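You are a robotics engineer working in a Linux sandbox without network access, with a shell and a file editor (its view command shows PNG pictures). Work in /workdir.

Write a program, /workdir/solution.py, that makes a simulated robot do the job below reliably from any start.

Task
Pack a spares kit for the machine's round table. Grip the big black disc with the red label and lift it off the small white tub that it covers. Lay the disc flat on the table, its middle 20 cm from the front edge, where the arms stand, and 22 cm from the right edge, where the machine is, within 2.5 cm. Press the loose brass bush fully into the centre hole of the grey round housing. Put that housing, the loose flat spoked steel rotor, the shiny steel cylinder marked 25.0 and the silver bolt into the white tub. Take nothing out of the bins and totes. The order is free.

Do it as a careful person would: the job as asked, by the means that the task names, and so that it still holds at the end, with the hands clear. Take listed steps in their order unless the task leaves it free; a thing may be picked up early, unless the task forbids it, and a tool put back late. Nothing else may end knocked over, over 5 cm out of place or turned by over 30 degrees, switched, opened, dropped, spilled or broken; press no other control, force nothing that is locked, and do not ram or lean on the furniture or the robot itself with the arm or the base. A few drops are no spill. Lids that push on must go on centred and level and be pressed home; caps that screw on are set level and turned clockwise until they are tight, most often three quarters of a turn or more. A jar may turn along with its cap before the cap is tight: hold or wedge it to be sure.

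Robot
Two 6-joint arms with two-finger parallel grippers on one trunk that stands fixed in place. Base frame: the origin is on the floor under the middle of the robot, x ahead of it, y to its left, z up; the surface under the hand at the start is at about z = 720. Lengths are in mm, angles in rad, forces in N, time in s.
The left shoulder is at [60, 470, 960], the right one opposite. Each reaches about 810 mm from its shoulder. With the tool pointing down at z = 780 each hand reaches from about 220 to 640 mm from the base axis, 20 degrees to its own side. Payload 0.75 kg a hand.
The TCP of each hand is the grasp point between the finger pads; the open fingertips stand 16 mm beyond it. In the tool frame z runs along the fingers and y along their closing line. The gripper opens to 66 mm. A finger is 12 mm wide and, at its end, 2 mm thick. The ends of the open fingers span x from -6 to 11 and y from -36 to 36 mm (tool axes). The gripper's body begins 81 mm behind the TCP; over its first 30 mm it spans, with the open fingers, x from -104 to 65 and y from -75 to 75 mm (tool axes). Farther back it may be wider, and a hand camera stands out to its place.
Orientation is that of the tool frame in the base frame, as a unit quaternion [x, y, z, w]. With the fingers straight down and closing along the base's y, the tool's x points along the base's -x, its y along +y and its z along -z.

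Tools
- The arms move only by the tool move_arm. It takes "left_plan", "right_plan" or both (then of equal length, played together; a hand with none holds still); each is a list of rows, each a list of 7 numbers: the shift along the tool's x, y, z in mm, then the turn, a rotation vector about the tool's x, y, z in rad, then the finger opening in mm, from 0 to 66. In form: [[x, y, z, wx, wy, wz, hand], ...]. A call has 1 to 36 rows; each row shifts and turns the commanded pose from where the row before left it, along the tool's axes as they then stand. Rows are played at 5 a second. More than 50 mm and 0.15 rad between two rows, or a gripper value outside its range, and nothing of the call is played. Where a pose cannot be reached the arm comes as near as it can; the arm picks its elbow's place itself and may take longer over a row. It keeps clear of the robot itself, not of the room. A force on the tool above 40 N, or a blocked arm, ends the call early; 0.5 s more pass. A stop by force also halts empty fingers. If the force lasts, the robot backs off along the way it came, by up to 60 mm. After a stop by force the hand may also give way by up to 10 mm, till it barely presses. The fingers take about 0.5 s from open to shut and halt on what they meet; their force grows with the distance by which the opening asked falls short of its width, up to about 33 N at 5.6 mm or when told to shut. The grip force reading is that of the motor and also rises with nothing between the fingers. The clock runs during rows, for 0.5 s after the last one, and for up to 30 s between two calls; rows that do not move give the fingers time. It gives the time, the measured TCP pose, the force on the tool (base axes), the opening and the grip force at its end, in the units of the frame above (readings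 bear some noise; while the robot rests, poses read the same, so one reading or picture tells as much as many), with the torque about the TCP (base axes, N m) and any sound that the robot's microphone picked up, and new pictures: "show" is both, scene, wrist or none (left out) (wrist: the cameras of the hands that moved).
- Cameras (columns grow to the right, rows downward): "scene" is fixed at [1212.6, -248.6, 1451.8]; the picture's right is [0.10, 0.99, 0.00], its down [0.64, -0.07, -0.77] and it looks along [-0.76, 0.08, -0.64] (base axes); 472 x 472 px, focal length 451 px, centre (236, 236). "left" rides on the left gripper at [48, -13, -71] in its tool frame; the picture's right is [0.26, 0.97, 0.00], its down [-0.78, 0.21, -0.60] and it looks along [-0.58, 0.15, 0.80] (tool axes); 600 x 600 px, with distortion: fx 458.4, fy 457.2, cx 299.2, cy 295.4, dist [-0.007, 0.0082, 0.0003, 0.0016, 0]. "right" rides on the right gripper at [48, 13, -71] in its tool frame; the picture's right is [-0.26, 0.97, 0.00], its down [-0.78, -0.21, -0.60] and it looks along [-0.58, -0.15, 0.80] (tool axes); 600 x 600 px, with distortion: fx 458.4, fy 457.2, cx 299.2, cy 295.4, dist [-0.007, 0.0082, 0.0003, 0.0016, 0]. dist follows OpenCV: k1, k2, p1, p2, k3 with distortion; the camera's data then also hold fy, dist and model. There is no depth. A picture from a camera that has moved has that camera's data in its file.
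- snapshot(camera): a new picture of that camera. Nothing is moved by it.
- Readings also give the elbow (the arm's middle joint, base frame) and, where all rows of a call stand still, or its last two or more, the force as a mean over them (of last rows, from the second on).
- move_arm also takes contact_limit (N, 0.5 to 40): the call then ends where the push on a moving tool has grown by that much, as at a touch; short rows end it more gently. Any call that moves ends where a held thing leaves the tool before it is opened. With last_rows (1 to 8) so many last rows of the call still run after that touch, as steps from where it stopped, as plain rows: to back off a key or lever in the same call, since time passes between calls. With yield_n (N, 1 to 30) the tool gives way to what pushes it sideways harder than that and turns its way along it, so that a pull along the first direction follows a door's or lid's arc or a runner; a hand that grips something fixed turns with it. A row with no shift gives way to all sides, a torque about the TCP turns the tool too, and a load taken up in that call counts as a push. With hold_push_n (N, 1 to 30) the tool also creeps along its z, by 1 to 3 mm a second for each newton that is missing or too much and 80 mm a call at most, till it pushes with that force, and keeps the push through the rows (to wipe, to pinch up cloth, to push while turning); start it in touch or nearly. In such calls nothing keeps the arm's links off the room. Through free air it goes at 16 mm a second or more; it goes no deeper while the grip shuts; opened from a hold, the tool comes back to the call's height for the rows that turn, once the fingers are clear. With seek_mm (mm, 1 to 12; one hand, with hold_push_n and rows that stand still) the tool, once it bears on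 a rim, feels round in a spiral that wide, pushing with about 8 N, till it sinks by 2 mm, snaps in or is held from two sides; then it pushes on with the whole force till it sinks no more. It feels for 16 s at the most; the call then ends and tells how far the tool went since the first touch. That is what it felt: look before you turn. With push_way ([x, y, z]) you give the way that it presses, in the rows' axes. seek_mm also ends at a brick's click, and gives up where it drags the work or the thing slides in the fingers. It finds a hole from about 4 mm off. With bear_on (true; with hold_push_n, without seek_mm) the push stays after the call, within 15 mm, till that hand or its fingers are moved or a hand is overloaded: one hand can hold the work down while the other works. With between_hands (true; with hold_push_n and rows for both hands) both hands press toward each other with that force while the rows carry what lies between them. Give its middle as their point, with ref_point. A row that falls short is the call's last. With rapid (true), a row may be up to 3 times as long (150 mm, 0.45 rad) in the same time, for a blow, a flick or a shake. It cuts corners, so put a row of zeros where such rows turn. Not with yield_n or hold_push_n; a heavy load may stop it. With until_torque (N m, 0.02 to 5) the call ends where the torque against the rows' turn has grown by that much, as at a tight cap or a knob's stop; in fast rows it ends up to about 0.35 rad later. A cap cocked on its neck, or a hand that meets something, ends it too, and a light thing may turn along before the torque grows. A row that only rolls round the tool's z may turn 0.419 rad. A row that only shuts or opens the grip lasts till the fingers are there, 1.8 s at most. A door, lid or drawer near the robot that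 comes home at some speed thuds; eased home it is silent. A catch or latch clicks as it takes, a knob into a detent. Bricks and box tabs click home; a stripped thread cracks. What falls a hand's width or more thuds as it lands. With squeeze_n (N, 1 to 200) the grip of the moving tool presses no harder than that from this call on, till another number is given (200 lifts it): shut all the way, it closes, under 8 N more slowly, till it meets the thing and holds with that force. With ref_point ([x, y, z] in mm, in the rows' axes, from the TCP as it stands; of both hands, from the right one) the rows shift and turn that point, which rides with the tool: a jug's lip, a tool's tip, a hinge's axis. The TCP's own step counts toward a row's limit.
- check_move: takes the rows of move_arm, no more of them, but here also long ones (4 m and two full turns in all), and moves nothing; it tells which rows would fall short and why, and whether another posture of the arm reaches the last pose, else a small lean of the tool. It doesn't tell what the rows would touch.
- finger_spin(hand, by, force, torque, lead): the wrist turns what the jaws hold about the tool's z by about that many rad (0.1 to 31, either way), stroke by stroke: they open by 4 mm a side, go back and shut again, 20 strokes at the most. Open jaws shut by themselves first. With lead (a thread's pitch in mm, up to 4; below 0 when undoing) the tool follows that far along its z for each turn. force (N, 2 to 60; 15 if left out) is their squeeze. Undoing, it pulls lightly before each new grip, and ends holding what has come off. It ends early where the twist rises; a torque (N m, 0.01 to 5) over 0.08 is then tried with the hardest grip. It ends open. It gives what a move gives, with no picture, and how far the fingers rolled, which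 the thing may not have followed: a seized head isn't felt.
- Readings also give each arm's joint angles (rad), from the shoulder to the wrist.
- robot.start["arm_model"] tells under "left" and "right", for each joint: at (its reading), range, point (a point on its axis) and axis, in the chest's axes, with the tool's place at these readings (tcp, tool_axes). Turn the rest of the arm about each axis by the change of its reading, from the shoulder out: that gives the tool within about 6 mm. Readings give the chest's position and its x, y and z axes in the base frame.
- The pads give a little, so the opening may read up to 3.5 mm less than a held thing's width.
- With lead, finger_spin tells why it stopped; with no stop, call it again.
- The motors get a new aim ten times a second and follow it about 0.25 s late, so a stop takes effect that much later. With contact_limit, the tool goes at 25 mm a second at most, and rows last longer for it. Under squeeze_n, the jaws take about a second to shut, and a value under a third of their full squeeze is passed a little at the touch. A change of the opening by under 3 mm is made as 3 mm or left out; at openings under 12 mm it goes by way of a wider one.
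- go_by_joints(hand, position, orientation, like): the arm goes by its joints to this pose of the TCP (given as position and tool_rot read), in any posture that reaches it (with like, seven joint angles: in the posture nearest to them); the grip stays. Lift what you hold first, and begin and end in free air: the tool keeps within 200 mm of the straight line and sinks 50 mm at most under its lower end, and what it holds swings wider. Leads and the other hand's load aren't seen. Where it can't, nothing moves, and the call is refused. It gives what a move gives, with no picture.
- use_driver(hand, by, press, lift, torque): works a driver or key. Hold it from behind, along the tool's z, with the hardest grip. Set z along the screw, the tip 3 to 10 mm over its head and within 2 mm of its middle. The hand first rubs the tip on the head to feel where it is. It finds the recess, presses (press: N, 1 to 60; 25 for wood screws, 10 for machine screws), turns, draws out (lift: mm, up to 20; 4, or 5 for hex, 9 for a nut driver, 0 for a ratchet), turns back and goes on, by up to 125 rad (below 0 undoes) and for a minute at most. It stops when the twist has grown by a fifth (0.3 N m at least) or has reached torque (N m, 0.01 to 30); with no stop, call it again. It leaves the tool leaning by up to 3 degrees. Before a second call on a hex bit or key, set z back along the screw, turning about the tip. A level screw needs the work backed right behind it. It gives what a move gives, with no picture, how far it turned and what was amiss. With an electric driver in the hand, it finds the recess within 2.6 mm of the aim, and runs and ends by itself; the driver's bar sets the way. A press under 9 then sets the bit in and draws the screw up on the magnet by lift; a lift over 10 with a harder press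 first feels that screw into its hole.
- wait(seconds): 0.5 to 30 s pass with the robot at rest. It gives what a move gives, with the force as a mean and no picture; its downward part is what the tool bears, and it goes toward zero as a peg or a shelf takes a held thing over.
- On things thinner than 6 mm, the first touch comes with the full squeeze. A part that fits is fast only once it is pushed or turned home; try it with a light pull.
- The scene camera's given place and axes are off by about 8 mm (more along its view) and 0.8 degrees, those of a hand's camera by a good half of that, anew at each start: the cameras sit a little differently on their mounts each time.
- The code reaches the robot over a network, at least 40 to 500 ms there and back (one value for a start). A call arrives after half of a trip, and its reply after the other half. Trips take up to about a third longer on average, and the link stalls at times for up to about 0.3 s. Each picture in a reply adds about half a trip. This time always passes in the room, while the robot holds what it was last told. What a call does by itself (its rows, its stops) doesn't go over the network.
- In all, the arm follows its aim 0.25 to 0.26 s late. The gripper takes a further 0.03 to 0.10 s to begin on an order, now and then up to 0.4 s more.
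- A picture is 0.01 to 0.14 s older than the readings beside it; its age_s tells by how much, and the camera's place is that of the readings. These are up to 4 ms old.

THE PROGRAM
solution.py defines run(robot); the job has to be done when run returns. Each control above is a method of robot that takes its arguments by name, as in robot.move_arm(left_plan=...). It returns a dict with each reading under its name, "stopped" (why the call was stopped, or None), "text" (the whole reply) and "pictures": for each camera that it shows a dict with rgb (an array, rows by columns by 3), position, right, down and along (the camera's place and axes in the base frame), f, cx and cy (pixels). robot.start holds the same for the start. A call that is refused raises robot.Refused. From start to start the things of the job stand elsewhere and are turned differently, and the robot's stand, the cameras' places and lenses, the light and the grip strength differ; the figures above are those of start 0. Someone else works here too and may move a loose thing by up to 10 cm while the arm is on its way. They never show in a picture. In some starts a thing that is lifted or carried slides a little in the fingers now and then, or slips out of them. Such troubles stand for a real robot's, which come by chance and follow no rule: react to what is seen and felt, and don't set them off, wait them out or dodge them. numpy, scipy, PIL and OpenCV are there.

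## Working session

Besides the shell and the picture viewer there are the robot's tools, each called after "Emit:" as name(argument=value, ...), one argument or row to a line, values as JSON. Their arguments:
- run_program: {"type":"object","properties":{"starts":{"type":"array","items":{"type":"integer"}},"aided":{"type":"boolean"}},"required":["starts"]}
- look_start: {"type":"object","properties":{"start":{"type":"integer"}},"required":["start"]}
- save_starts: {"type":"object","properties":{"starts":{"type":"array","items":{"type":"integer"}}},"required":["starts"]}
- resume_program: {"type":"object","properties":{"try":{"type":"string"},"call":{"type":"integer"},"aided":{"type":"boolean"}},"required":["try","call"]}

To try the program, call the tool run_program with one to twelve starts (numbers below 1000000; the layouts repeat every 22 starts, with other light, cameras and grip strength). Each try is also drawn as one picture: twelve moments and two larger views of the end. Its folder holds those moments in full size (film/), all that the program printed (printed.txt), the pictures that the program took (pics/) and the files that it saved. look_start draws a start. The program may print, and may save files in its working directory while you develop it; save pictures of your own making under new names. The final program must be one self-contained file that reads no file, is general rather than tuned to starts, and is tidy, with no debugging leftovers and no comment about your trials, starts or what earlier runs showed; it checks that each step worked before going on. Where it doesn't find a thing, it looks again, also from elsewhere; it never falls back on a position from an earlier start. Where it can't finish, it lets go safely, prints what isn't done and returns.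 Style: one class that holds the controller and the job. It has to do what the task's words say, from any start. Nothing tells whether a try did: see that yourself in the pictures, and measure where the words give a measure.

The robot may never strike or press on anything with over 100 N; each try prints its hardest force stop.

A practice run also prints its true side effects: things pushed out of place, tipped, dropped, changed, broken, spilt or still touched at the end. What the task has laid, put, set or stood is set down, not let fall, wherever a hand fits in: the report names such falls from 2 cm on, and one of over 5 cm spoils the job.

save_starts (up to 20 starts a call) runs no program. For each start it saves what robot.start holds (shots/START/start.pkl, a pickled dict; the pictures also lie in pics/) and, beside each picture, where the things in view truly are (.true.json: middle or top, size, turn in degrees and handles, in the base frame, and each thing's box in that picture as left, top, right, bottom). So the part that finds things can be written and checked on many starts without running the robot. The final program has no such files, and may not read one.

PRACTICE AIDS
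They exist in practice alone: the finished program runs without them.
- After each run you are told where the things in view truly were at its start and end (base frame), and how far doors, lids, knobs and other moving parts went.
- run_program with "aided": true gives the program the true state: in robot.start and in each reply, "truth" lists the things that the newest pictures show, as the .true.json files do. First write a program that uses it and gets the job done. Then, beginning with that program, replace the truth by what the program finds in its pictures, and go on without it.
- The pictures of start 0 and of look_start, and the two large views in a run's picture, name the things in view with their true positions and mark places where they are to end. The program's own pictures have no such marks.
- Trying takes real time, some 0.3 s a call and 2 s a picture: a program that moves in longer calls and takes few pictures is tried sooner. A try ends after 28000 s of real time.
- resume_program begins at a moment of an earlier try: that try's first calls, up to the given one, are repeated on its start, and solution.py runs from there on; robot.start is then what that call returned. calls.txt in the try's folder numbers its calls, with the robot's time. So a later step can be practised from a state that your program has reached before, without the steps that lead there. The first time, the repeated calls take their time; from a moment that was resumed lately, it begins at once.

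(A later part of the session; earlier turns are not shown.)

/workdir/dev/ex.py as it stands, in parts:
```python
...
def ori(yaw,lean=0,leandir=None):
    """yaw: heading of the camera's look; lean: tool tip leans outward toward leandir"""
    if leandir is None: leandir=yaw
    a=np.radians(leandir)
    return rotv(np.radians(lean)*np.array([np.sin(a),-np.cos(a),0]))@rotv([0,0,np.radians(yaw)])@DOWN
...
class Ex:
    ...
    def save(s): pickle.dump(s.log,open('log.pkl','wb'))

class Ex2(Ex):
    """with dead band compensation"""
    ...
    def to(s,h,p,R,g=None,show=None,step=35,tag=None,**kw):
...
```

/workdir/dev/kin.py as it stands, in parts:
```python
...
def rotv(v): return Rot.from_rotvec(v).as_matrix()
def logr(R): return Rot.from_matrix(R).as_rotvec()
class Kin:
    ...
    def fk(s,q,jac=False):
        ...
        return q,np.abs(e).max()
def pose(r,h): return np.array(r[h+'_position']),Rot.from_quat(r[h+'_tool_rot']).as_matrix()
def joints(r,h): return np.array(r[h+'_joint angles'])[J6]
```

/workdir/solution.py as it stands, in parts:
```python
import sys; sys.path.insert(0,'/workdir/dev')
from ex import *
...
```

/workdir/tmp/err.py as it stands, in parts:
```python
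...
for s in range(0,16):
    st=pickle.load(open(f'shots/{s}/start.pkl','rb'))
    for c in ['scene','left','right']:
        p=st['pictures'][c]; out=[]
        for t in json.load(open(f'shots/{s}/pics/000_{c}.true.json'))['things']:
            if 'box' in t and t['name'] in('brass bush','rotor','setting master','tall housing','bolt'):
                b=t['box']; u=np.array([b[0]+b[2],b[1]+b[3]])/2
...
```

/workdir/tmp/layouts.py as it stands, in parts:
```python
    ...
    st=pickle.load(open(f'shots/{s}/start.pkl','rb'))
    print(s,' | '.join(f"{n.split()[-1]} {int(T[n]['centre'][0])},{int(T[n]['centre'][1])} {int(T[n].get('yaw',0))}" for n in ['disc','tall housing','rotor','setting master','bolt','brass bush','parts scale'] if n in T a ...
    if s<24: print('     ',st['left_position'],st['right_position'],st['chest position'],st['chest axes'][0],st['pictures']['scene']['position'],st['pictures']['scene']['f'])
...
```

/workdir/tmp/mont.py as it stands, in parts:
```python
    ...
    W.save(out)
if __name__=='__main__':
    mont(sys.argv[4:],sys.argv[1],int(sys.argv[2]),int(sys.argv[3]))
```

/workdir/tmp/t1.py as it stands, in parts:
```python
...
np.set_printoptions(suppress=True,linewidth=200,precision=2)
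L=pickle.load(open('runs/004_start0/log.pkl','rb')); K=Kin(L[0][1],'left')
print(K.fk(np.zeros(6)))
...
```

View /workdir/tmp/a.png

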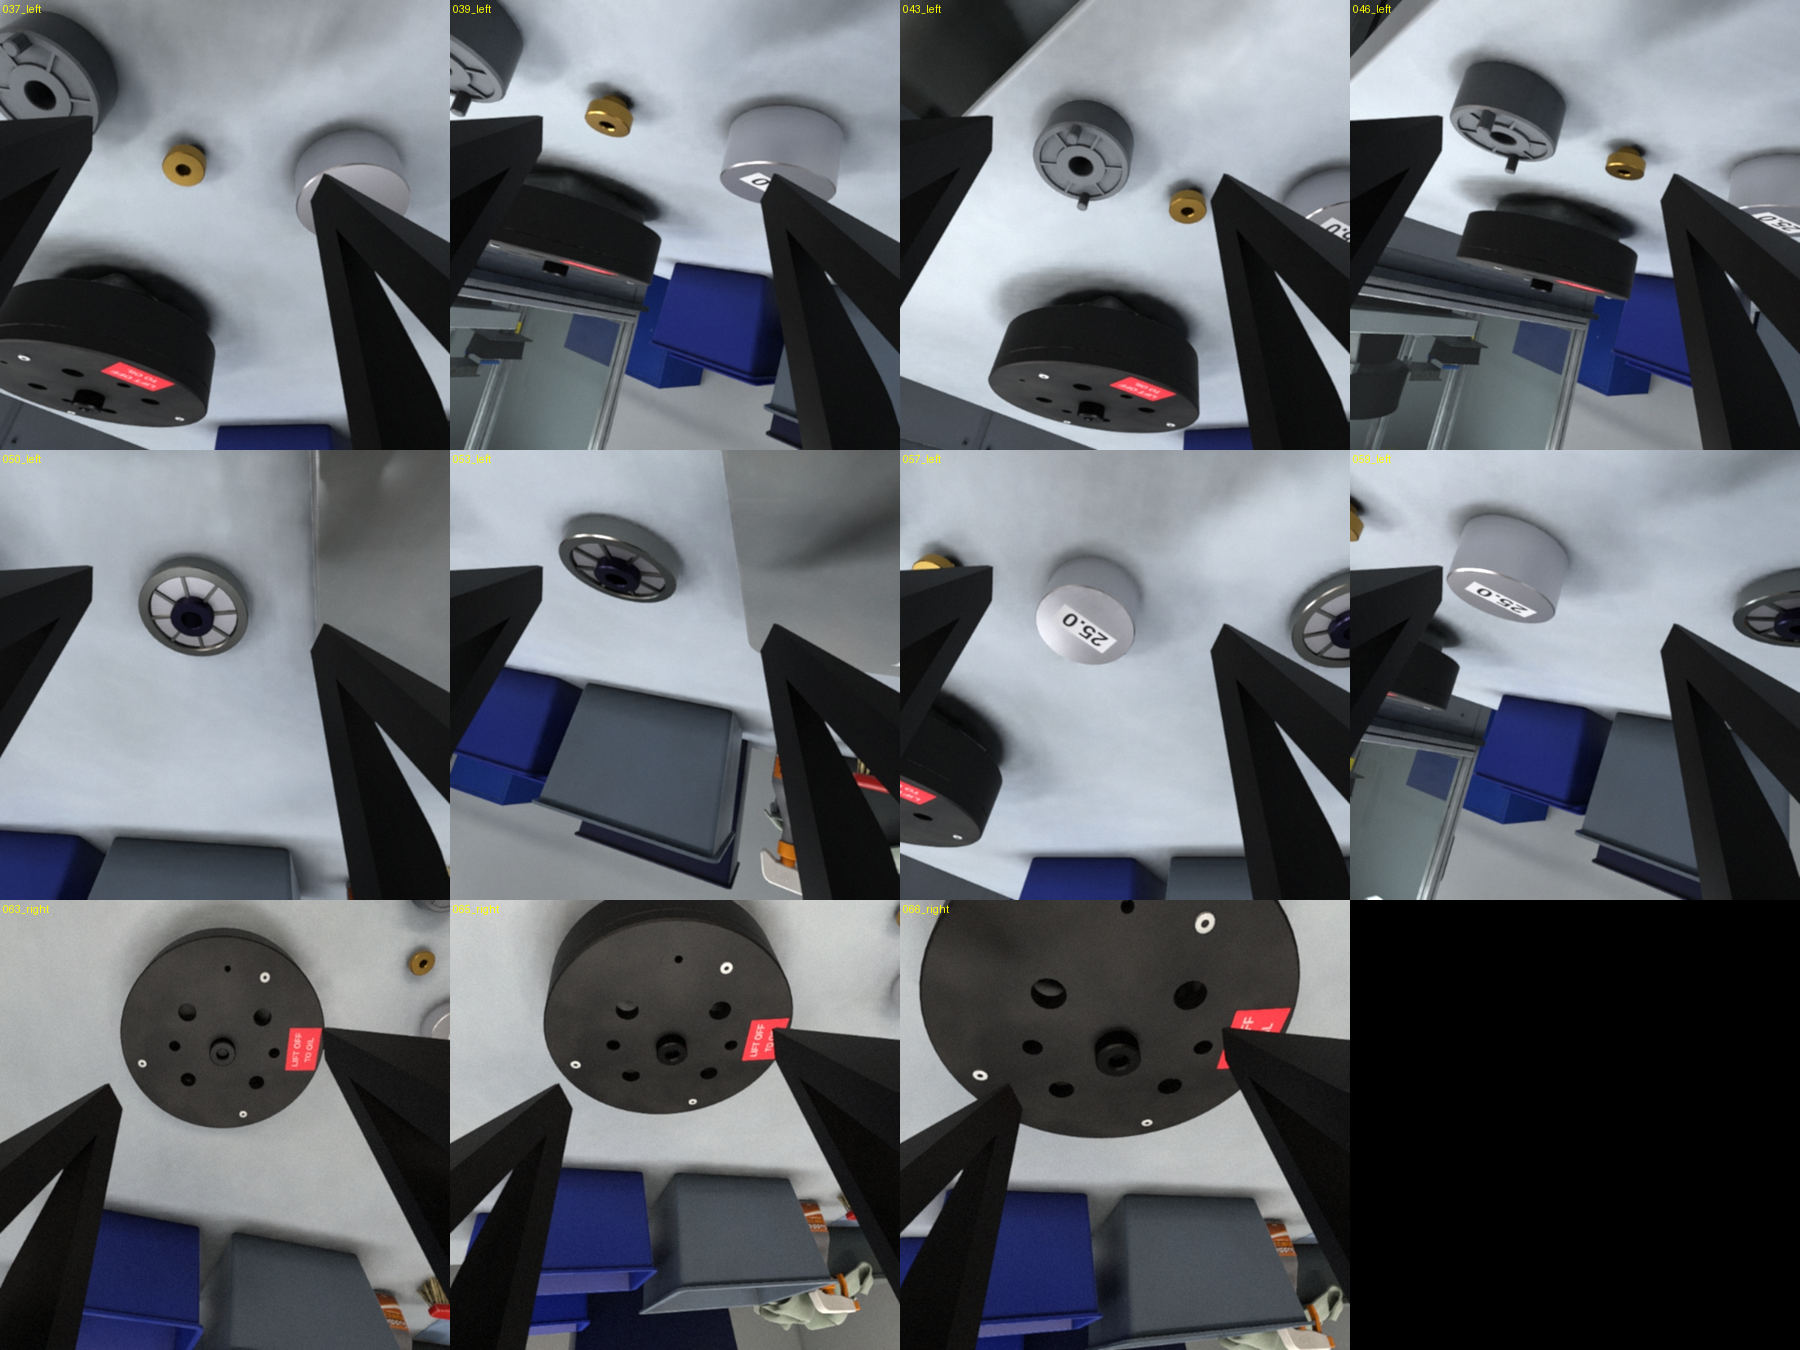

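```bash
cd /workdir; python3 - <<'E'
from PIL import Image
d='runs/006_start0/pics/'
W=Image.new('RGB',(1600,800))
for i,(f,b) in enumerate([('039_left',(160,100,260,200)),('046_left',(120,60,310,250)),('043_left',(150,110,330,290)),('053_left',(135,60,325,250)),('050_left',(170,120,340,290)),('066_right',(230,140,350,260)),('037_left',(195,165,295,265)),('057_left',(160,125,335,300))]):
    W.paste(Image.open(d+f+'.png').crop(b).resize((400,400),Image.BICUBIC),(400*(i%4),400*(i//4)))
W.save('tmp/a.png')
E
```

```text
(no output)
```

View /workdir/tmp/a.png

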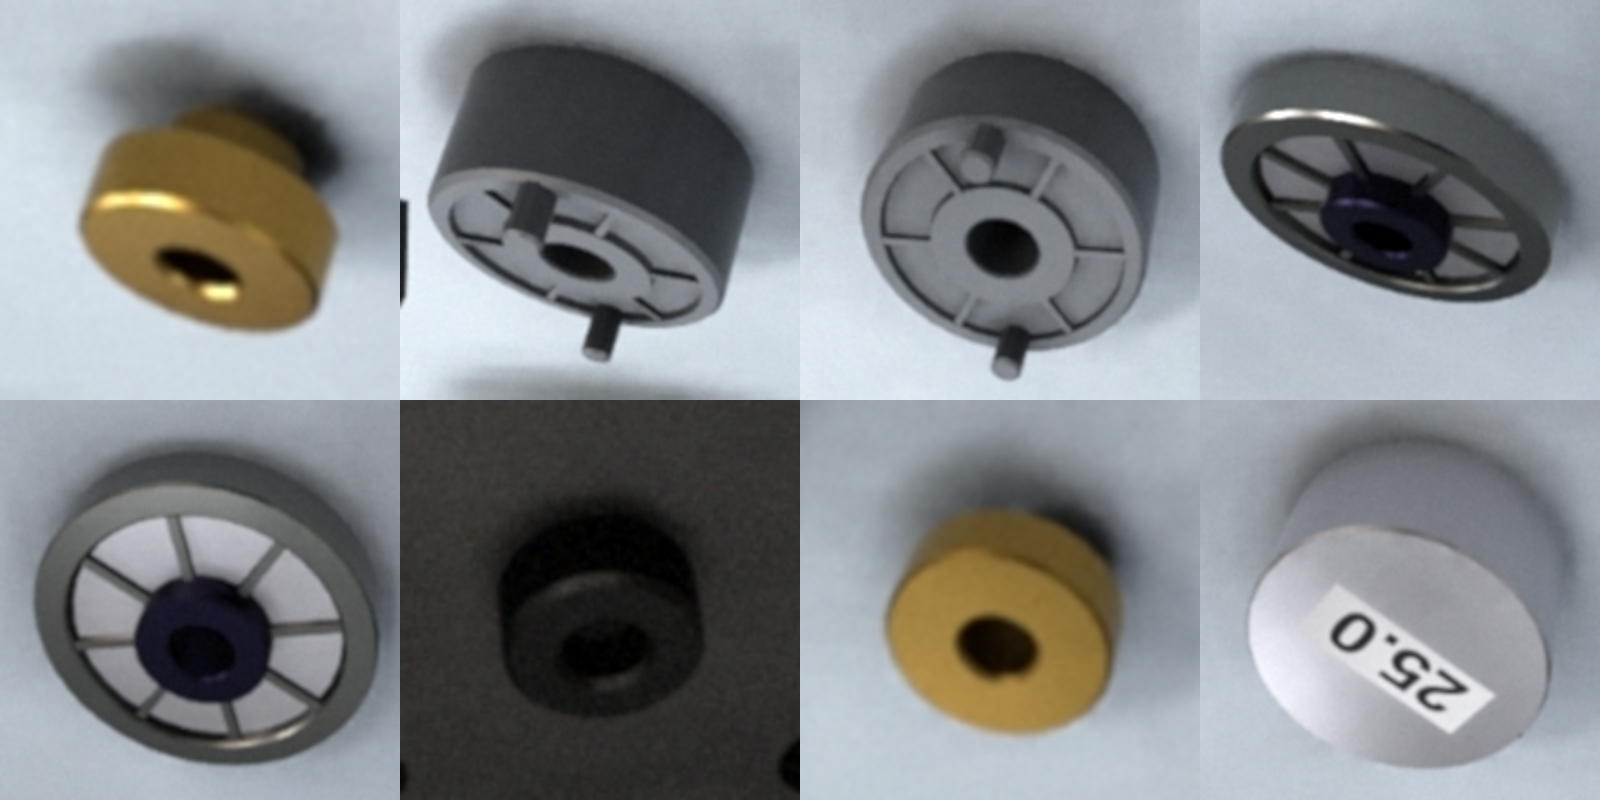

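```bash
cd /workdir; cat > dev/vis.py <<'E'
import numpy as np, cv2
from scipy import ndimage as ndi
from scipy.optimize import least_squares
from kin import *
class Cam:
    def __init__(s,pic,R=None,p=None):
        s.pic=pic; s.p=np.array(pic['position'],float) if p is None else p
        s.R=Rot.from_matrix(np.array([pic['right'],pic['down'],pic['along']]).T).as_matrix() if R is None else R
        s.f=np.array([pic['f'],pic.get('fy',pic['f'])]); s.c=np.array([pic['cx'],pic['cy']]); s.d=pic.get('dist',np.zeros(5))
    def moved(s,d):
        return Cam(s.pic,rotv(d[3:6])@s.R,s.p+d[:3])
    def proj(s,X):
        c=(X-s.p)@s.R; z=np.maximum(c[...,2],1); x=c[...,0]/z; y=c[...,1]/z
        k1,k2,p1,p2,_=s.d; r2=np.minimum(x*x+y*y,2); k=1+k1*r2+k2*r2*r2
        return np.stack([x*k+2*p1*x*y+p2*(r2+2*x*x),y*k+p1*(r2+2*y*y)+2*p2*x*y],-1)*s.f+s.c+OFF
OFF=0.0
def samp(img,uv):
    sh=uv.shape[:-1]; u=uv.reshape(-1,2).astype(np.float32)
    n=len(u); m=-(-n//1000)*1000; u=np.vstack([u,np.zeros((m-n,2),np.float32)]).reshape(-1,1000,2)
    o=cv2.remap(img,u[...,0],u[...,1],cv2.INTER_LINEAR,borderMode=cv2.BORDER_REPLICATE)
    return o.reshape(m,-1)[:n].reshape(*sh,-1)
# circles: name -> list of (r,z,part) part: 0 all, 1 near half, -1 far half
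MOD={'tall housing':[(6,20,0),(24,19.5,-1),(24,0.5,1)],'brass bush':[(10.5,12.5,-1),(3.5,13,0)],'setting master':[(24,24.5,-1),(24,24.5,1)],'rotor':[(27,8.5,-1),(22,9,1),(9.5,11.5,-1)],'disc':[(90,46,-1),(90,0,1)]}
def ring(cam,base,r,z,part,n=60):
    a=np.linspace(0,2*np.pi,n,endpoint=False); u=np.c_[np.cos(a),np.sin(a),0*a]
    X=base+r*u+[0,0,z]; d=cam.p-X; 
    face=(u*d).sum(1)/np.linalg.norm(d,axis=1)
    k=np.ones(n,bool) if part==0 else (face>0.05 if part==1 else face<-0.02)
    u=u[k]; X=X[k]; uv=cam.proj(X); t=cam.proj(X+0.1*np.c_[-u[:,1],u[:,0],0*u[:,0]])-uv
    nn=np.c_[t[:,1],-t[:,0]]; nn/=np.linalg.norm(nn,axis=1,keepdims=True)+1e-9
    return u,uv,nn
def prep(rgb): return cv2.GaussianBlur(np.sqrt(rgb.astype(np.float32)+10),(0,0),0.8)
def edges(img,mask,uv,nn,w):
    t=np.arange(-w-1,w+1.01,0.5); P=samp(img,uv[:,None]+t[None,:,None]*nn[:,None])
    g=np.linalg.norm(P[:,2:]-P[:,:-2],axis=2); t=t[1:-1]
    i=np.argmax((g*np.exp(-0.5*(t/w)**2))[:,1:-1],1)+1; k=np.arange(len(uv))
    a,b,c=g[k,i-1],g[k,i],g[k,i+1]; off=t[i]+0.5*np.clip(0.5*(a-c)/np.minimum(a-2*b+c,-1e-6),-1,1)
    ok=(b>0.15)&(b>=a)&(b>=c)&(samp(mask,uv)[:,0]>0.9)
    return uv+off[:,None]*nn,ok
def fingermask(rgb):
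    g=cv2.GaussianBlur(rgb.max(2),(0,0),1.5)<45
    g=cv2.morphologyEx(g.astype(np.uint8),cv2.MORPH_OPEN,np.ones((9,9)))
    n,l=cv2.connectedComponents(g); ids=set(l[500:,:3].ravel())|set(l[300:,-3:].ravel())|set(l[250:400,:3].ravel()); ids.discard(0)
    m=1-cv2.dilate(np.isin(l,list(ids)).astype(np.uint8),np.ones((9,9))).astype(np.float32)
    m[:4]=m[-4:]=0;m[:,:4]=m[:,-4:]=0
    return m
E
cat > dev/truecam.py <<'E'
import sys,pickle; sys.path.insert(0,'/workdir/dev')
from vis import *
np.set_printoptions(suppress=True,linewidth=200,precision=2)
def objs(r):
    return {t['name']:np.array([*t['centre'][:2],t['foot_top_z'][0]]) for t in r['truth'] if t['name'] in MOD and t['centre'][0]<690}
def fitcam(pic,T,cam0=None,names=None):
    cam=cam0 or Cam(pic); img=prep(pic['rgb']); mask=fingermask(pic['rgb'])
    names=names or [n for n in T if n!='disc']
    if cam0 is None:
        gx=cv2.Sobel(img,-1,1,0).mean(2)/8; gy=cv2.Sobel(img,-1,0,1).mean(2)/8; G=cv2.GaussianBlur(np.dstack([gx,gy]),(0,0),1.2)
        G=G/(np.linalg.norm(G,axis=2,keepdims=True)+0.1)*mask[...,None]
        sh=np.stack(np.meshgrid(np.arange(-60,61,2.),np.arange(-60,61,2.)),-1).reshape(-1,2)
        U=[];X=[];Wt=[]
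        for n in names:
            rs=[ring(cam,T[n],*c,n=30) for c in MOD[n]]; uv=np.vstack([x[1] for x in rs]); nn=np.vstack([x[2] for x in rs])
            sc=((samp(G,uv[None]+sh[:,None])*nn).sum(2)**2).mean(1); i=sc.argmax()
            if sc[i]>0.3: U.append(cam.proj(T[n]+[0,0,12])+sh[i]); X.append(T[n]+[0,0,12])
        if len(U)<2: return None
        U=np.array(U);X=np.array(X)
        f=lambda d:np.r_[(cam.moved(d).proj(X)-U).ravel()/2,d[:3]/10,d[3:]/0.1]
        cam=cam.moved(least_squares(f,np.zeros(6),loss='soft_l1',x_scale=[1,1,1,.003,.003,.003]).x)
    for w in (6,4,2.5,2):
        obs=[]
        for n in names:
            for ci,c in enumerate(MOD[n]):
                u,uv,nn=ring(cam,T[n],*c)
                if len(u)==0: continue
                e,ok=edges(img,mask,uv,nn,w)
                if ok.sum()>3: obs.append((n,ci,u[ok],e[ok],nn[ok]))
        if not obs: return None
        X=np.vstack([T[n]+MOD[n][ci][0]*u+[0,0,MOD[n][ci][1]] for n,ci,u,e,nn in obs]); e=np.vstack([o[3] for o in obs]); nn=np.vstack([o[4] for o in obs])
        f=lambda d:np.r_[((cam.moved(d).proj(X)-e)*nn).sum(1),d[:3]/30,d[3:]/0.1]
        s=least_squares(f,np.zeros(6),loss='cauchy',f_scale=0.7,x_scale=[1,1,1,.003,.003,.003]); cam=cam.moved(s.x)
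    return cam,obs,np.median(np.abs(s.fun))
if __name__=='__main__':
    L=pickle.load(open(sys.argv[1]+'/log.pkl','rb')); T=objs(L[0][1]); out=[]
    for i,(h,r) in enumerate(L):
        if h!='left' or h not in r['pictures']: continue
        pic=r['pictures'][h]; res=fitcam(pic,T)
        if res is None: print(i,'fail'); continue
        cam,obs,med=res; c0=Cam(pic); dR=cam.R@c0.R.T; p,R=pose(r,h); tcp=cam.p+dR@(p-c0.p)
        print(i,r['tag'][:5],len(set(o[0] for o in obs)),'%.2f'%med,'dTCP',tcp-p,'rot base',np.degrees(logr(dR)),'tool',R.T@np.degrees(logr(dR)))
        out.append((i,cam.p,cam.R,obs,med))
    pickle.dump(out,open(sys.argv[1]+'/fit.pkl','wb'))
E
python3 dev/truecam.py runs/006_start0
```

```text
1 far 4 0.23 dTCP [ 0.63 17.47  1.42] rot base [-1.36  4.57  2.58] tool [ 4.27  2.13 -2.58]
2 far 4 0.19 dTCP [-0.86 18.48  3.14] rot base [-0.3   4.31  2.21] tool [ 0.8   4.26 -2.19]
3 far 4 0.37 dTCP [ 9.33 13.16  1.41] rot base [-2.1   5.22  1.25] tool [ 5.33 -1.81 -1.24]
4 far 4 0.29 dTCP [ 2.87 17.89 -1.42] rot base [-1.48  4.71  3.99] tool [ 3.25  2.14 -5.02]
5 far 4 0.38 dTCP [-0.22  6.03 12.2 ] rot base [1.84 3.88 2.72] tool [ 2.06  3.98 -2.4 ]
6 far 4 0.35 dTCP [-4.09 19.44  0.55] rot base [-0.97  4.07  3.23] tool [-0.91  3.57 -3.79]
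7 far 4 0.29 dTCP [ 0.07 13.38 -3.42] rot base [-3.75  3.83  2.95] tool [ 1.51 -4.53 -3.84]
8 far 4 0.37 dTCP [ 4.36 17.63 -6.18] rot base [-1.2   4.65  4.13] tool [ 2.02  2.28 -5.56]
9 far 4 0.29 dTCP [-1.01 16.53  1.27] rot base [-1.67  3.79  3.34] tool [ 3.91  1.36 -3.35]
10 far 4 0.16 dTCP [-1.64 22.43 -1.98] rot base [-0.95  2.79  4.44] tool [ 0.84  3.14 -4.22]
11 far 4 0.36 dTCP [ 9.92 11.3  -3.6 ] rot base [-4.3   4.88  0.95] tool [ 5.48 -3.28 -1.55]
12 far 4 0.21 dTCP [ 3.57 16.51  1.03] rot base [-1.42  4.62  4.13] tool [ 3.65  2.11 -4.76]
13 far 4 0.19 dTCP [-0.59 17.56  1.18] rot base [-1.49  4.22  2.72] tool [ 4.17  1.79 -2.63]
15 back 4 0.34 dTCP [ 0.99 16.08 -0.39] rot base [-1.52  4.15  4.11] tool [ 3.29  1.72 -4.76]
17 back 4 0.31 dTCP [ 0.5  16.21 -0.44] rot base [-1.59  4.02  4.09] tool [ 3.28  1.57 -4.72]
19 back 4 0.26 dTCP [ 0.91 16.87 -0.5 ] rot base [-1.7   4.1   3.99] tool [ 3.42  1.55 -4.64]
21 back 4 0.32 dTCP [ 1.03 16.51 -0.27] rot base [-1.56  4.18  4.03] tool [ 3.36  1.72 -4.69]
23 back 4 0.24 dTCP [ 0.43 16.63 -0.64] rot base [-1.62  4.04  4.06] tool [ 3.3   1.58 -4.69]
25 back 4 0.28 dTCP [ 1.02 16.06 -0.19] rot base [-1.5   4.22  4.07] tool [ 3.35  1.8  -4.7 ]
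27 brass 3 0.17 dTCP [ 5.23 15.82 -0.15] rot base [-1.29  2.92  4.82] tool [ 1.75  0.79 -5.45]
29 fail
32 tall  3 0.17 dTCP [ 6.95 16.46 -1.99] rot base [-1.01  3.13  4.67] tool [ 1.88  0.83 -5.33]
34 fail
37 fail
39 fail
42 setti 3 0.22 dTCP [-2.05 26.6  10.77] rot base [-7.35  8.15  9.98] tool [  8.06   0.58 -12.44]
44 fail
```

```bash
cd /workdir; cat > dev/ba.py <<'E'
import sys,pickle; sys.path.insert(0,'/workdir/dev')
from truecam import *
d=sys.argv[1]; h='left'
L=pickle.load(open(d+'/log.pkl','rb')); T=objs(L[0][1]); F=[f for f in pickle.load(open(d+'/fit.pkl','rb')) if f[0]<40]; K=Kin(L[0][1],h)
names=[n for n in T if n!='disc']; keys=[(n,ci) for n in names for ci in range(len(MOD[n]))]
def grav(q):
    p,R,J=K.fk(q,True); return J[2]/100+J[3:].T@np.cross(-100*R[:,2],[0,0,1])/100   # lever of a weight 100 mm behind the TCP
def cams(x,mode):
    out=[]
    for i,cp,cR,obs,med in F:
        r=L[i][1]; pic=r['pictures'][h]; c0=Cam(pic); p,R=pose(r,h); q=r['qm']; g=grav(q)
        dq=x[:6]+(x[12:18]*g if mode>=1 else 0)+(x[18:24]*np.tanh(g/0.02) if mode>=2 else 0)
        p0,R0=K.fk(q); p1,R1=K.fk(q+dq); dR=R1@R0.T; p=p+p1-p0; Rt=dR@R
        out.append(Cam(pic,Rt@rotv(x[9:12])@R.T@c0.R,p+Rt@(R.T@(c0.p-pose(r,h)[0])+x[6:9])))
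    return out
def res(x,mode,per=False):
    o=x[24:24+2*len(names)].reshape(-1,2); gm=x[24+2*len(names):].reshape(-1,2); out=[]
    for cam,(i,cp,cR,obs,med) in zip(cams(x,mode),F):
        rr=[]
        for n,ci,u,e,nn in obs:
            k=keys.index((n,ci)); X=T[n]+[*o[names.index(n)],0]+(MOD[n][ci][0]+gm[k,0])*u+[0,0,MOD[n][ci][1]+gm[k,1]]
            rr.append(((cam.proj(X)-e)*nn).sum(1))
        out.append(np.concatenate(rr))
    if per: return np.array([np.median(np.abs(a)) for a in out])
    return np.r_[np.concatenate(out),x[:6]/.1,x[6:9]/4,x[9:12]/.01,x[12:24]/.05,o.ravel()/.15,gm.ravel()/.5]
n=24+2*len(names)+2*len(keys); xs=np.ones(n); xs[:6]=xs[9:24]=.003
x=np.zeros(n)
for mode in (0,1,2):
    for fs in ((20,1) if mode==0 else (1,)):
        s=least_squares(res,x,args=(mode,),loss='soft_l1',f_scale=fs,x_scale=xs,max_nfev=25); x=s.x
    print(mode,'cost',s.cost,res(x,mode,True)); print(' dq',np.degrees(x[:6]),'cam',x[6:9],np.degrees(x[9:12]),'flex',np.degrees(x[12:18]),'play',np.degrees(x[18:24]))
print(x[24:24+2*len(names)])
for k,g in zip(keys,x[24+2*len(names):].reshape(-1,2)): print(k,np.array(MOD[k[0]][k[1]][:2])+g)
E
time python3 dev/ba.py runs/006_start0
```

```text
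0 cost 1093.0900633436381 [0.28 0.28 0.68 0.27 0.7  0.3  0.35 0.63 0.3  0.25 0.41 0.18 0.25 0.16 0.16 0.16 0.18 0.32 0.27 0.51 0.29]
 dq [-2.06 -0.51  0.12  3.74  3.17  0.97] cam [ 0.24  6.17 -0.58] [ 0.42 -0.11 -0.61] flex [ 0. -0.  0.  0. -0.  0.] play [-0. -0. -0. -0.  0.  0.]
1 cost 998.3229999575285 [0.3  0.25 0.57 0.22 0.51 0.23 0.31 0.66 0.22 0.28 0.45 0.21 0.21 0.19 0.15 0.16 0.24 0.36 0.28 0.57 0.28]
 dq [-1.93 -0.16  0.15  3.71  3.32  1.26] cam [0.93 6.83 2.38] [ 0.47 -0.22 -0.26] flex [-0.    0.08  0.14 -0.34 -0.49  0.25] play [ 0. -0. -0.  0.  0.  0.]
2 cost 958.4145422370835 [0.33 0.24 0.54 0.23 0.25 0.22 0.33 0.58 0.22 0.22 0.5  0.34 0.29 0.17 0.17 0.16 0.2  0.32 0.23 0.6  0.27]
 dq [-1.99  0.16  0.13  3.81  3.39  1.55] cam [0.77 6.51 1.67] [ 0.44 -0.21 -0.09] flex [ 0.    0.12  0.18 -0.15 -0.02  0.06] play [-0.   -0.04 -0.03 -0.04 -0.07 22.27]
[-0.   -1.07 -3.25  2.25 -1.13  1.12  0.02  0.03]
('tall housing', 0) [ 5.94 20.47]
('tall housing', 1) [24.19 19.19]
('tall housing', 2) [23.99 -0.43]
('rotor', 0) [26.64  9.53]
('rotor', 1) [21.58  9.52]
('rotor', 2) [ 9.79 12.76]
('setting master', 0) [23.84 24.85]
('setting master', 1) [23.83 24.83]
('brass bush', 0) [10.49 11.57]
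('brass bush', 1) [ 3.2  12.04]
real	0m47.063s
user	0m46.603s
sys	0m0.191s
```

```bash
cd /workdir; sed -i 's/^def rotv(v):.*/import cv2\ndef rotv(v): return cv2.Rodrigues(np.asarray(v,float))[0]/' dev/kin.py
cat > dev/ba.py <<'E'
import sys,pickle; sys.path.insert(0,'/workdir/dev')
from truecam import *
d=sys.argv[1]; h='left'
L=pickle.load(open(d+'/log.pkl','rb')); T=objs(L[0][1]); F=[f for f in pickle.load(open(d+'/fit.pkl','rb')) if f[0]<40]; K=Kin(L[0][1],h)
names=[n for n in T if n!='disc']; keys=[(n,ci) for n in names for ci in range(len(MOD[n]))]
def grav(q):
    p,R,J=K.fk(q,True); return J[2]/100+J[3:].T@np.cross(-100*R[:,2],[0,0,1])/100   # lever of a weight 100 mm behind the TCP
PRE=[]
for i,cp,cR,obs,med in F:
    r=L[i][1]; pic=r['pictures'][h]; q=r['qm']
    PRE.append((Cam(pic),*pose(r,h),q,grav(q),*K.fk(q),np.vstack([np.tile(T[o[0]],(len(o[2]),1)) for o in obs]),np.concatenate([[names.index(o[0])]*len(o[2]) for o in obs]),np.concatenate([[keys.index(o[:2])]*len(o[2]) for o in obs]),*[np.vstack([o[k] for o in obs]) for k in (2,3,4)]))
G0=np.array([MOD[n][ci][:2] for n,ci in keys],float)
SIG={'dq':[.1]*6,'camp':[4]*3,'camr':[.01]*3,'flex':[.01]*6,'play':[.01]*6,'basep':[10]*3,'baser':[.02]*2,'f':[.02],'cc':[3,3],'o':[.3]*2*len(names),'gm':[.5]*2*len(keys),'noise':[.003]*6*len(F)}
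def unpack(x,use):
    P={k:np.zeros(len(v)) for k,v in SIG.items()}; i=0
    for k in use: n=len(SIG[k]); P[k]=x[i:i+n]*SIG[k]; i+=n
    return P
def res(x,use,per=False):
    P=unpack(x,use); o=np.c_[P['o'].reshape(-1,2),np.zeros(len(names))]; gm=G0+P['gm'].reshape(-1,2); out=[]
    Rb=rotv([*P['baser'],0]); sh=K.pt[1]
    for j,(c0,p,R,q,g,p0,R0,B,ni,ki,u,e,nn) in enumerate(PRE):
        p1,R1=K.fk(q+P['dq']+P['flex']*g+P['play']*np.tanh(g/0.02)+P['noise'][6*j:6*j+6]); Rt=Rb@R1@R0.T@R; pt=Rb@(p+p1-p0-sh)+sh+P['basep']
        cam=Cam(c0.pic,Rt@rotv(P['camr'])@R.T@c0.R,pt+Rt@(R.T@(c0.p-p)+P['camp'])); cam.f=cam.f*(1+P['f']); cam.c=cam.c+P['cc']
        X=B+o[ni]+gm[ki,:1]*u; X[:,2]+=gm[ki,1]
        rr=((cam.proj(X)-e)*nn).sum(1); out.append(np.sign(rr)*np.sqrt(2*(np.sqrt(1+(rr/.5)**2)-1))*.5)
    if per: return np.array([np.median(np.abs(a)) for a in out])
    return np.r_[np.concatenate(out),x]
base=['dq','camp','camr','o','gm']; x0=None
for ex in [[],['basep'],['basep','baser'],['f','cc'],['flex'],['flex','play'],['basep','f','cc','flex','play'],['noise']]:
    use=base+ex; n=sum(len(SIG[k]) for k in use); x=np.zeros(n)
    if x0 is not None: x[:len(x0)]=x0
    s=least_squares(res,x,args=(use,),max_nfev=30 if x0 is None else 10)
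    if x0 is None: x0=s.x
    P=unpack(s.x,use)
    print(ex,'cost %.0f'%s.cost,'med',res(s.x,use,True).mean().round(2),res(s.x,use,True).max().round(2)); print('   ',*[f"{k} {np.degrees(P[k]) if k in('dq','camr','flex','play','baser') else P[k]*(100 if k=='f' else 1)}" for k in use if k not in('gm','noise')])
print(np.degrees(P['noise']).reshape(-1,6))
E
time python3 dev/ba.py runs/006_start0
```

```text
[] cost 811 med 0.35 0.79
    dq [-1.91 -0.67  0.24  3.72  2.93  0.98] camp [0.06 6.05 0.54] camr [ 0.36 -0.1  -0.46] o [-0.64 -0.24 -1.93  2.37 -1.41  1.23 -0.64  0.59]
['basep'] cost 613 med 0.3 0.67
    dq [-1.05 -0.72  0.07  3.76  3.37  1.3 ] camp [ 0.96  6.36 -0.83] camr [ 0.41 -0.22 -0.28] o [-0.13 -0.09  0.06  0.15 -0.02  0.    0.09 -0.07] basep [ 9.26  3.41 -3.41]
['basep', 'baser'] cost 600 med 0.29 0.62
    dq [-1.04 -0.45 -0.    3.75  3.35  1.25] camp [ 0.74  6.2  -1.19] camr [ 0.37 -0.17 -0.29] o [-0.1   0.01 -0.08 -0.    0.09  0.03  0.08 -0.04] basep [10.66  4.78 -3.13] baser [-0.43  0.26]
['f', 'cc'] cost 769 med 0.33 0.78
    dq [-1.94 -0.72  0.35  3.76  2.81  1.02] camp [-1.74  5.52  2.94] camr [ 0.41  0.06 -0.4 ] o [-0.67 -0.74 -1.85  2.72 -0.99  0.99 -0.45  0.1 ] f [-1.34] cc [-1.67 -2.  ]
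['flex'] cost 672 med 0.31 0.59
    dq [-1.92  0.05  0.07  3.71  3.32  1.18] camp [0.91 6.71 1.89] camr [ 0.42 -0.22 -0.23] o [ 0.12 -1.19 -1.34  1.56 -0.57  0.51  0.25 -0.34] flex [ 0.    0.1   0.16 -0.22 -0.44  0.01]
['flex', 'play'] cost 658 med 0.3 0.6
    dq [-1.95  0.4   0.28  3.76  3.34  1.22] camp [0.5  6.4  0.58] camr [ 0.36 -0.2  -0.17] o [ 0.11 -1.2  -1.34  1.61 -0.56  0.49  0.22 -0.32] flex [ 0.    0.14  0.25  0.16 -0.12  0.  ] play [ 0.   -0.   -0.   -0.08 -0.03  0.21]
['basep', 'f', 'cc', 'flex', 'play'] cost 571 med 0.27 0.53
    dq [-1.01 -0.12  0.67  3.82  3.35  1.43] camp [-0.79  5.94 -0.94] camr [ 0.35 -0.29 -0.1 ] o [-0.41 -0.25  0.23  0.55  0.16 -0.01  0.01 -0.29] basep [ 8.91  4.88 -3.6 ] f [-0.88] cc [-1.11  0.79] flex [0.   0.08 0.27 0.41 0.36 0.  ] play [ 0.   -0.   -0.01 -0.08 -0.05  0.27]
['noise'] cost 338 med 0.23 0.53
    dq [-1.99  0.55 -1.41  3.81  3.67  0.6 ] camp [ 2.15  8.09 -1.13] camr [ 0.47 -0.15 -0.15] o [ 0.1  -0.21 -0.32  0.32 -0.1  -0.06  0.16 -0.13]
[[-0.07  0.15  0.01 -0.02 -0.08 -0.04]
 [-0.11  0.09 -0.03 -0.18 -0.08 -0.03]
 [ 0.23 -0.02 -0.16 -0.42 -0.09 -0.58]
 [-0.07  0.03  0.11  0.14  0.03  0.07]
 [ 0.2  -0.72 -0.1  -0.45  0.52  0.14]
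 [-0.24  0.06  0.03 -0.02 -0.04 -0.07]
 [ 0.02 -0.09  0.14  0.19  0.16  0.04]
 [-0.02  0.12  0.11  0.17  0.04  0.11]
 [ 0.01  0.07 -0.04 -0.   -0.09  0.07]
 [-0.18  0.05 -0.01 -0.1  -0.11  0.01]
 [ 0.27  0.19 -0.28 -0.16 -0.09 -0.51]
 [-0.04  0.    0.02  0.13 -0.    0.03]
 [-0.07  0.14 -0.01 -0.02 -0.11 -0.03]
 [-0.02  0.05  0.02  0.12 -0.02  0.1 ]
 [-0.01  0.02  0.03  0.11 -0.01  0.11]
 [-0.02  0.02  0.03  0.11 -0.02  0.09]
 [-0.02  0.02  0.03  0.11  0.    0.09]
 [-0.01  0.01  0.05  0.11  0.    0.12]
 [ 0.    0.02  0.03  0.11 -0.    0.09]
 [ 0.09 -0.09 -0.04  0.1  -0.06  0.14]
 [ 0.05 -0.13  0.06 -0.02  0.06  0.05]]
real	0m49.711s
user	0m49.864s
sys	0m0.414s
```

```bash
cd /workdir; python3 - <<'E'
from PIL import Image
import numpy as np
W=Image.new('RGB',(1600,800))
for i,(f,b) in enumerate([('runs/006_start0/pics/050_left',(20,120,160,260)),('runs/006_start0/pics/050_left',(380,210,520,350)),('runs/004_start0/pics/024_left',(190,150,370,330)),('runs/004_start0/pics/025_left',(210,170,360,320)),('shots/2/pics/000_right',(60,210,200,350)),('shots/9/pics/000_right',(400,130,540,270)),('runs/006_start0/pics/050_left',(0,0,600,600)),('runs/004_start0/pics/024_left',(0,0,600,600))]):
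    a=np.array(Image.open(f+'.png').convert('RGB').crop(b).resize((400,400),Image.BICUBIC)); a=(255*(a/255.)**0.5).astype(np.uint8)
    W.paste(Image.fromarray(a),(400*(i%4),400*(i//4)))
W.save('tmp/a.png')
E
```

```text
(no output)
```

View /workdir/tmp/a.png

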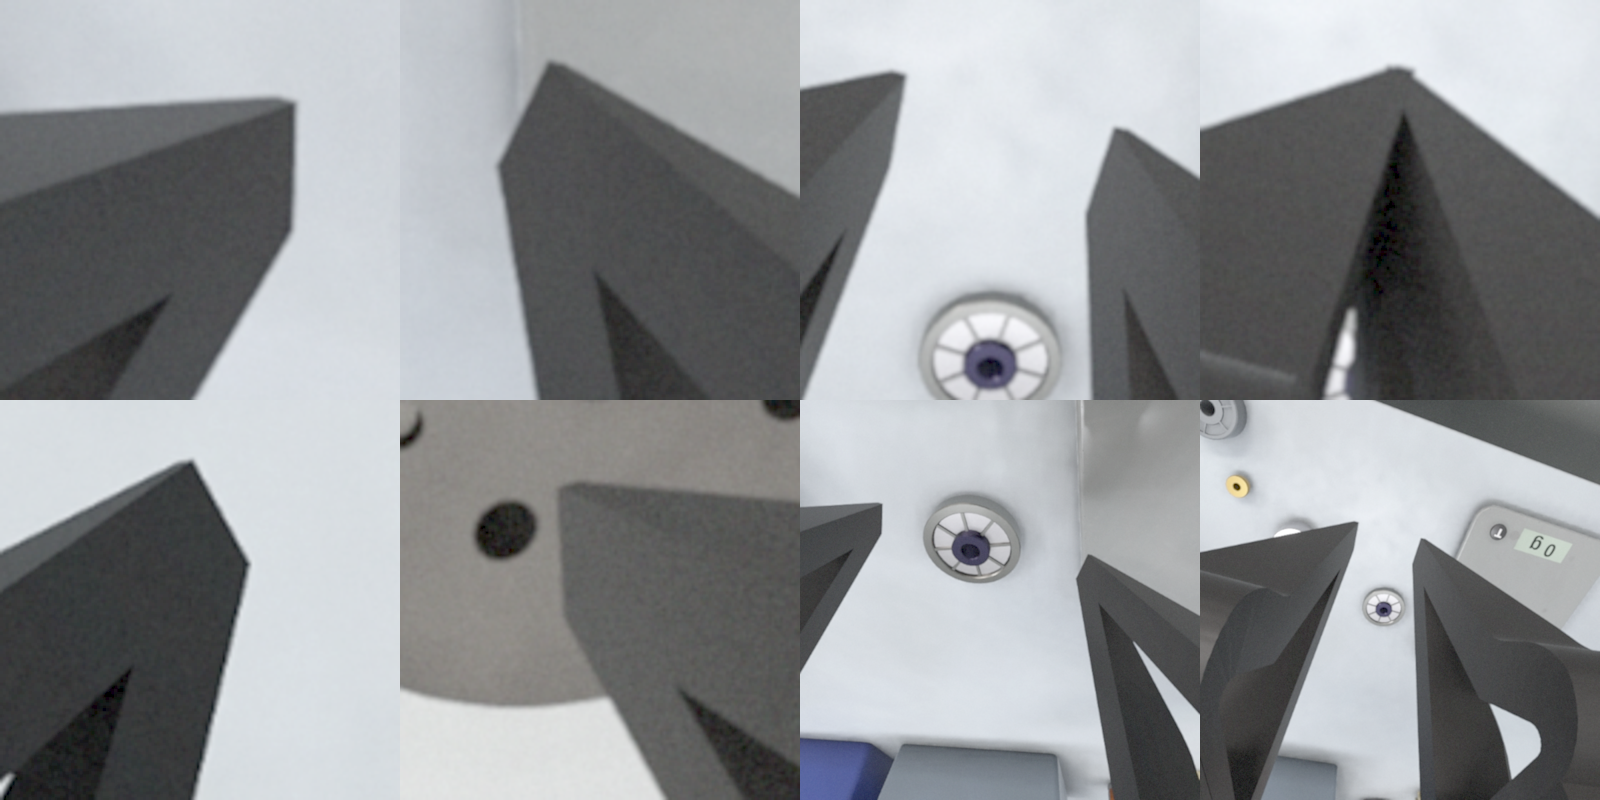

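```bash
cd /workdir; cat > dev/fing.py <<'E'
import sys,pickle; sys.path.insert(0,'/workdir/dev')
from vis import *
np.set_printoptions(suppress=True,linewidth=200,precision=2)
def segs(m,gap=66):
    xa,xb,zt,kf,th,ko,kt,ky=m; out=[]
    for s in(-1,1):
        y=s*gap/2
        out+=[((xa,y,zt),(xb,y,zt)),((xb,y,zt),(xb-kf*30,y+s*ky*30,zt-30)),((xa+ko*30,y+s*(th+kt*30),zt-30),(xa,y+s*th,zt))]
    return np.array(out)
t=np.linspace(.12,.88,10)
def pts(m,gap): S=segs(m,gap); return (S[:,None,0]*(1-t[:,None])+S[:,None,1]*t[:,None]).reshape(-1,3),np.repeat(S[:,1]-S[:,0],len(t),0)
def toolcam(pic,r,h):
    c=Cam(pic); p,R=pose(r,h); return Cam(pic,R.T@c.R,R.T@(c.p-p))
def normals(cam,X,D):
    uv=cam.proj(X); d=cam.proj(X+0.01*D)-uv; n=np.c_[d[:,1],-d[:,0]]; n/=np.linalg.norm(n,axis=1,keepdims=True)
    n[len(n)//2:]*=-1
    return uv,n
def fit(pic,r,h,m,gap):
    cam=toolcam(pic,r,h); X,D=pts(m,gap); g=cv2.GaussianBlur(pic['rgb'].astype(np.float32).mean(2),(0,0),1.5)
    uv,n=normals(cam,X,D); best=(-1e9,None)
    gr=np.arange(-14,14.1,0.7); sh=np.stack(np.meshgrid(gr,gr),-1).reshape(-1,2)
    for dz in np.arange(-12,12.1,2):
        d=sh[:,:1]*cam.R[:,0]+sh[:,1:]*cam.R[:,1]+dz*cam.R[:,2]
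        u=cam.proj(X[None]-d[:,None]); sc=np.clip(np.log((samp(g,u+4*n)+10)/(samp(g,u-4*n)+10))[...,0],-.7,.7).mean(1); i=sc.argmax()
        if sc[i]>best[0]: best=(sc[i],d[i])
    c1=cam.moved(np.r_[best[1],0,0,0]); d0=np.r_[best[1],0,0,0]
    img=cv2.GaussianBlur(pic['rgb'].astype(np.float32),(0,0),0.8)/20; mask=np.ones((600,600),np.float32)
    for w in(8,4,2):
        uv,n=normals(c1,X,D); e,ok=edges(img,mask,uv,n,w); ok&=samp(g,uv+5*n)[:,0]>90
        f=lambda d:np.r_[((cam.moved(d).proj(X)-e)*n).sum(1)[ok],d[:3]/10,d[3:]/.015]
        s=least_squares(f,d0,loss='soft_l1',f_scale=.7,x_scale=[1,1,1,.003,.003,.003]); d0=s.x; c1=cam.moved(d0)
    return cam,d0,e,n,ok,best[0],np.median(np.abs(s.fun))
if __name__=='__main__':
    m=np.array([6,-6,16,.3,2,.2,.3,0])
    S=[pickle.load(open(f'shots/{s}/start.pkl','rb')) for s in range(40)]
    for it in range(3):
        F=[(h,*fit(r['pictures'][h],r,h,m,66)) for r in S for h in('left','right')]
        print(np.array([f[6] for f in F]).round(1)[:20],np.median([f[7] for f in F]))
        F=[f for f in F if f[5].sum()>50]
        from scipy.sparse import lil_matrix
        def res(x):
            X,D=pts(x[:8],66); out=[]
            for j,(h,cam,d0,e,n,ok,_,_) in enumerate(F):
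                d=x[8+6*j:14+6*j]; out+=[((cam.moved(d).proj(X)-e)*n).sum(1)*ok/0.3,d[:3]/3,d[3:]/.005]
            return np.concatenate(out)
        sp=lil_matrix((66*len(F),8+6*len(F))); sp[:,:8]=1
        for j in range(len(F)): sp[66*j:66*j+66,8+6*j:14+6*j]=1
        x=np.r_[m,np.concatenate([f[2] for f in F])]
        for k in range(6):
            r0=res(x); w=1/(1+(r0/2)**2)**.25
            from scipy.optimize._numdiff import approx_derivative
            J=approx_derivative(res,x,method='2-point',sparsity=sp,abs_step=1e-5).toarray()*w[:,None]; x=x-np.linalg.solve(J.T@J+1e-6*np.eye(len(x)),J.T@(r0*w))
        m=x[:8]; d=x[8:].reshape(-1,6); print(len(F),'m',m.round(3).tolist(),np.median(np.abs(res(x)))*.3)
        for h in('left','right'):
            k=np.array([f[0]==h for f in F]); print(h,k.sum(),d[k,:3].mean(0),d[k,:3].std(0),np.degrees(d[k,3:].mean(0)),np.degrees(d[k,3:].std(0)))
    r=S[0]; print(np.degrees(fit(r['pictures']['left'],r,'left',m,66)[1][3:]),fit(r['pictures']['left'],r,'left',m,66)[1][:3])
E
time python3 dev/fing.py
```

```text
[0.6 0.4 0.5 0.4 0.5 0.5 0.5 0.5 0.5 0.4 0.5 0.6 0.5 0.5 0.4 0.5 0.5 0.5 0.5 0.5] 0.18220051511403595Traceback (most recent call last):
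  File "/workdir/dev/fing.py", line 48, in <module>
    x=np.r_[m,np.concatenate([f[2] for f in F])]
              ~~~~~~~~~~~~~~^^^^^^^^^^^^^^^^^^^
ValueError: need at least one array to concatenate

real	0m11.075s
user	0m11.250s
sys	0m1.010s
```

```bash
cd /workdir; cat > tmp/t2.py <<'E'
import sys; sys.path.insert(0,'dev')
from fing import *
r=pickle.load(open('shots/0/start.pkl','rb')); cam=toolcam(r['pictures']['left'],r,'left')
L=[((123,155),(122,201)),((122,201),(0,410)),((0,161),(116,154)),((433,231),(415,268)),((415,268),(470,600)),((600,322),(438,233))]
def f(x):
    c=cam.moved(np.r_[x[8:],0,0,0]); uv=c.proj(segs(x[:8])); o=[]
    for (a,b),u in zip(np.array(L,float),uv):
        d=b-a; n=np.array([d[1],-d[0]])/np.linalg.norm(d); o+=list((u-a)@n)
    return np.r_[o,(x[2]-16)*10,(x[0]+x[1])*10,x[4]-2,x[7]*100,x[8:]/5,x[5]-.2]
s=least_squares(f,[6,-6,16,.3,2,.2,.3,0,0,0,0]); print(s.x.round(3).tolist(),s.fun)
E
python3 tmp/t2.py
```

```text
[4.847, -4.847, 16.001, 0.196, 1.983, 0.247, 0.288, 0.012, -2.535, 4.858, -1.861] [-0.36 -1.05 -1.08  2.07  0.    0.06 -0.5  -0.78 -0.93  1.85  0.    0.06  0.01  0.01 -0.02  1.16 -0.51  0.97 -0.37  0.05]
```

```bash
cd /workdir; sed -i 's/m=np.array(\[6,-6,16,.3,2,.2,.3,0\])/m=np.array([5,-5,16,.2,2,.24,.29,0])/; s/f\[5\].sum()>50/f[5].sum()>45/' dev/fing.py; time python3 dev/fing.py
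```

```text
[0.7 0.5 0.6 0.5 0.6 0.6 0.7 0.6 0.6 0.5 0.6 0.6 0.6 0.6 0.6 0.6 0.6 0.6 0.7 0.6] 0.1527791060100347
8 m [7.295, -2.459, 17.591, 0.338, 2.673, 0.212, 0.397, 0.085] 0.08007820587668046
left 8 [-0.03  1.26  0.11] [3.63 2.85 4.2 ] [-0.02 -0.07  0.08] [0.3  0.17 0.22]
right 0 [nan nan nan] [nan nan nan] [nan nan nan] [nan nan nan]
[0.7 0.5 0.6 0.5 0.6 0.5 0.7 0.6 0.6 0.5 0.7 0.6 0.6 0.7 0.6 0.6 0.6 0.6 0.7 0.7] 0.09821970290474825
18 m [7.327, -2.453, 18.453, 0.341, 2.407, 0.21, 0.41, 0.09] 0.06634164153883877
left 16 [-0.03  0.74  0.62] [3.59 2.95 3.57] [ 0.05 -0.08 -0.03] [0.28 0.18 0.29]
right 2 [-0.6  -0.21 -2.45] [0.97 0.33 1.96] [ 0.09  0.22 -0.06] [0.23 0.08 0.07]
[0.7 0.5 0.6 0.5 0.6 0.5 0.7 0.6 0.6 0.5 0.6 0.6 0.6 0.7 0.6 0.6 0.6 0.6 0.7 0.7] 0.0848330765510629
26 m [7.539, -2.203, 18.43, 0.343, 2.549, 0.209, 0.41, 0.09] 0.05695733595188098
left 24 [0.11 0.96 0.45] [3.29 3.15 3.94] [ 0.05 -0.05 -0.02] [0.26 0.16 0.26]
right 2 [-1.83  0.17 -2.16] [2.29 0.75 2.41] [-0.15  0.11 -0.12] [0.01 0.31 0.12]
[ 0.2  -0.11  0.1 ] [0.57 5.25 0.13]/workdir/dev/fing.py:55: RuntimeWarning: Mean of empty slice.
  k=np.array([f[0]==h for f in F]); print(h,k.sum(),d[k,:3].mean(0),d[k,:3].std(0),np.degrees(d[k,3:].mean(0)),np.degrees(d[k,3:].std(0)))
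numpy/_core/_methods.py:136: RuntimeWarning: invalid value encountered in divide
  ret = um.true_divide(
numpy/_core/_methods.py:222: RuntimeWarning: Degrees of freedom <= 0 for slice
  ret = _var(a, axis=axis, dtype=dtype, out=out, ddof=ddof,
numpy/_core/_methods.py:180: RuntimeWarning: invalid value encountered in divide
  arrmean = um.true_divide(arrmean, div, out=arrmean,
numpy/_core/_methods.py:211: RuntimeWarning: invalid value encountered in divide
  ret = um.true_divide(

real	0m23.770s
user	0m25.702s
sys	0m1.269s
```

```bash
cd /workdir; cat > solution.py <<'E'
import sys; sys.path.insert(0,'/workdir/dev')
from ex import *
def run(robot):
    E=Ex2(robot)
    def look(h,c,yaw,lean,**kw):
        R=ori(yaw,lean); p=np.array(c)-R@np.array([48,-13 if h=='left' else 13,-71.])
        return E.to(h,p,R,show='wrist',**kw)
    look('right',[260,-420,1120],0,-20,tag='s')
    look('right',[260,-420,1120],0,-20,tag='g',g=40)
    look('right',[260,-420,1120],0,-20,tag='g',g=20)
    look('right',[260,-420,1120],0,-20,tag='g',g=66)
    look('left',[260,260,1120],-10,-20,tag='s')
    look('right',[280,-220,1120],10,-20,tag='s')
    look('right',[300,-120,1060],50,-10,tag='s')
    E.to('right',[280,-380,1000],ori(10))
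    look('left',[280,80,1100],-30,-15,tag='s')
    look('left',[380,230,1060],-70,-10,tag='s')
    look('left',[300,120,1020],10,0,tag='s')
    look('left',[300,120,1020],10,0,tag='g',g=30)
    E.save()
E
```

```text
(no output)
```

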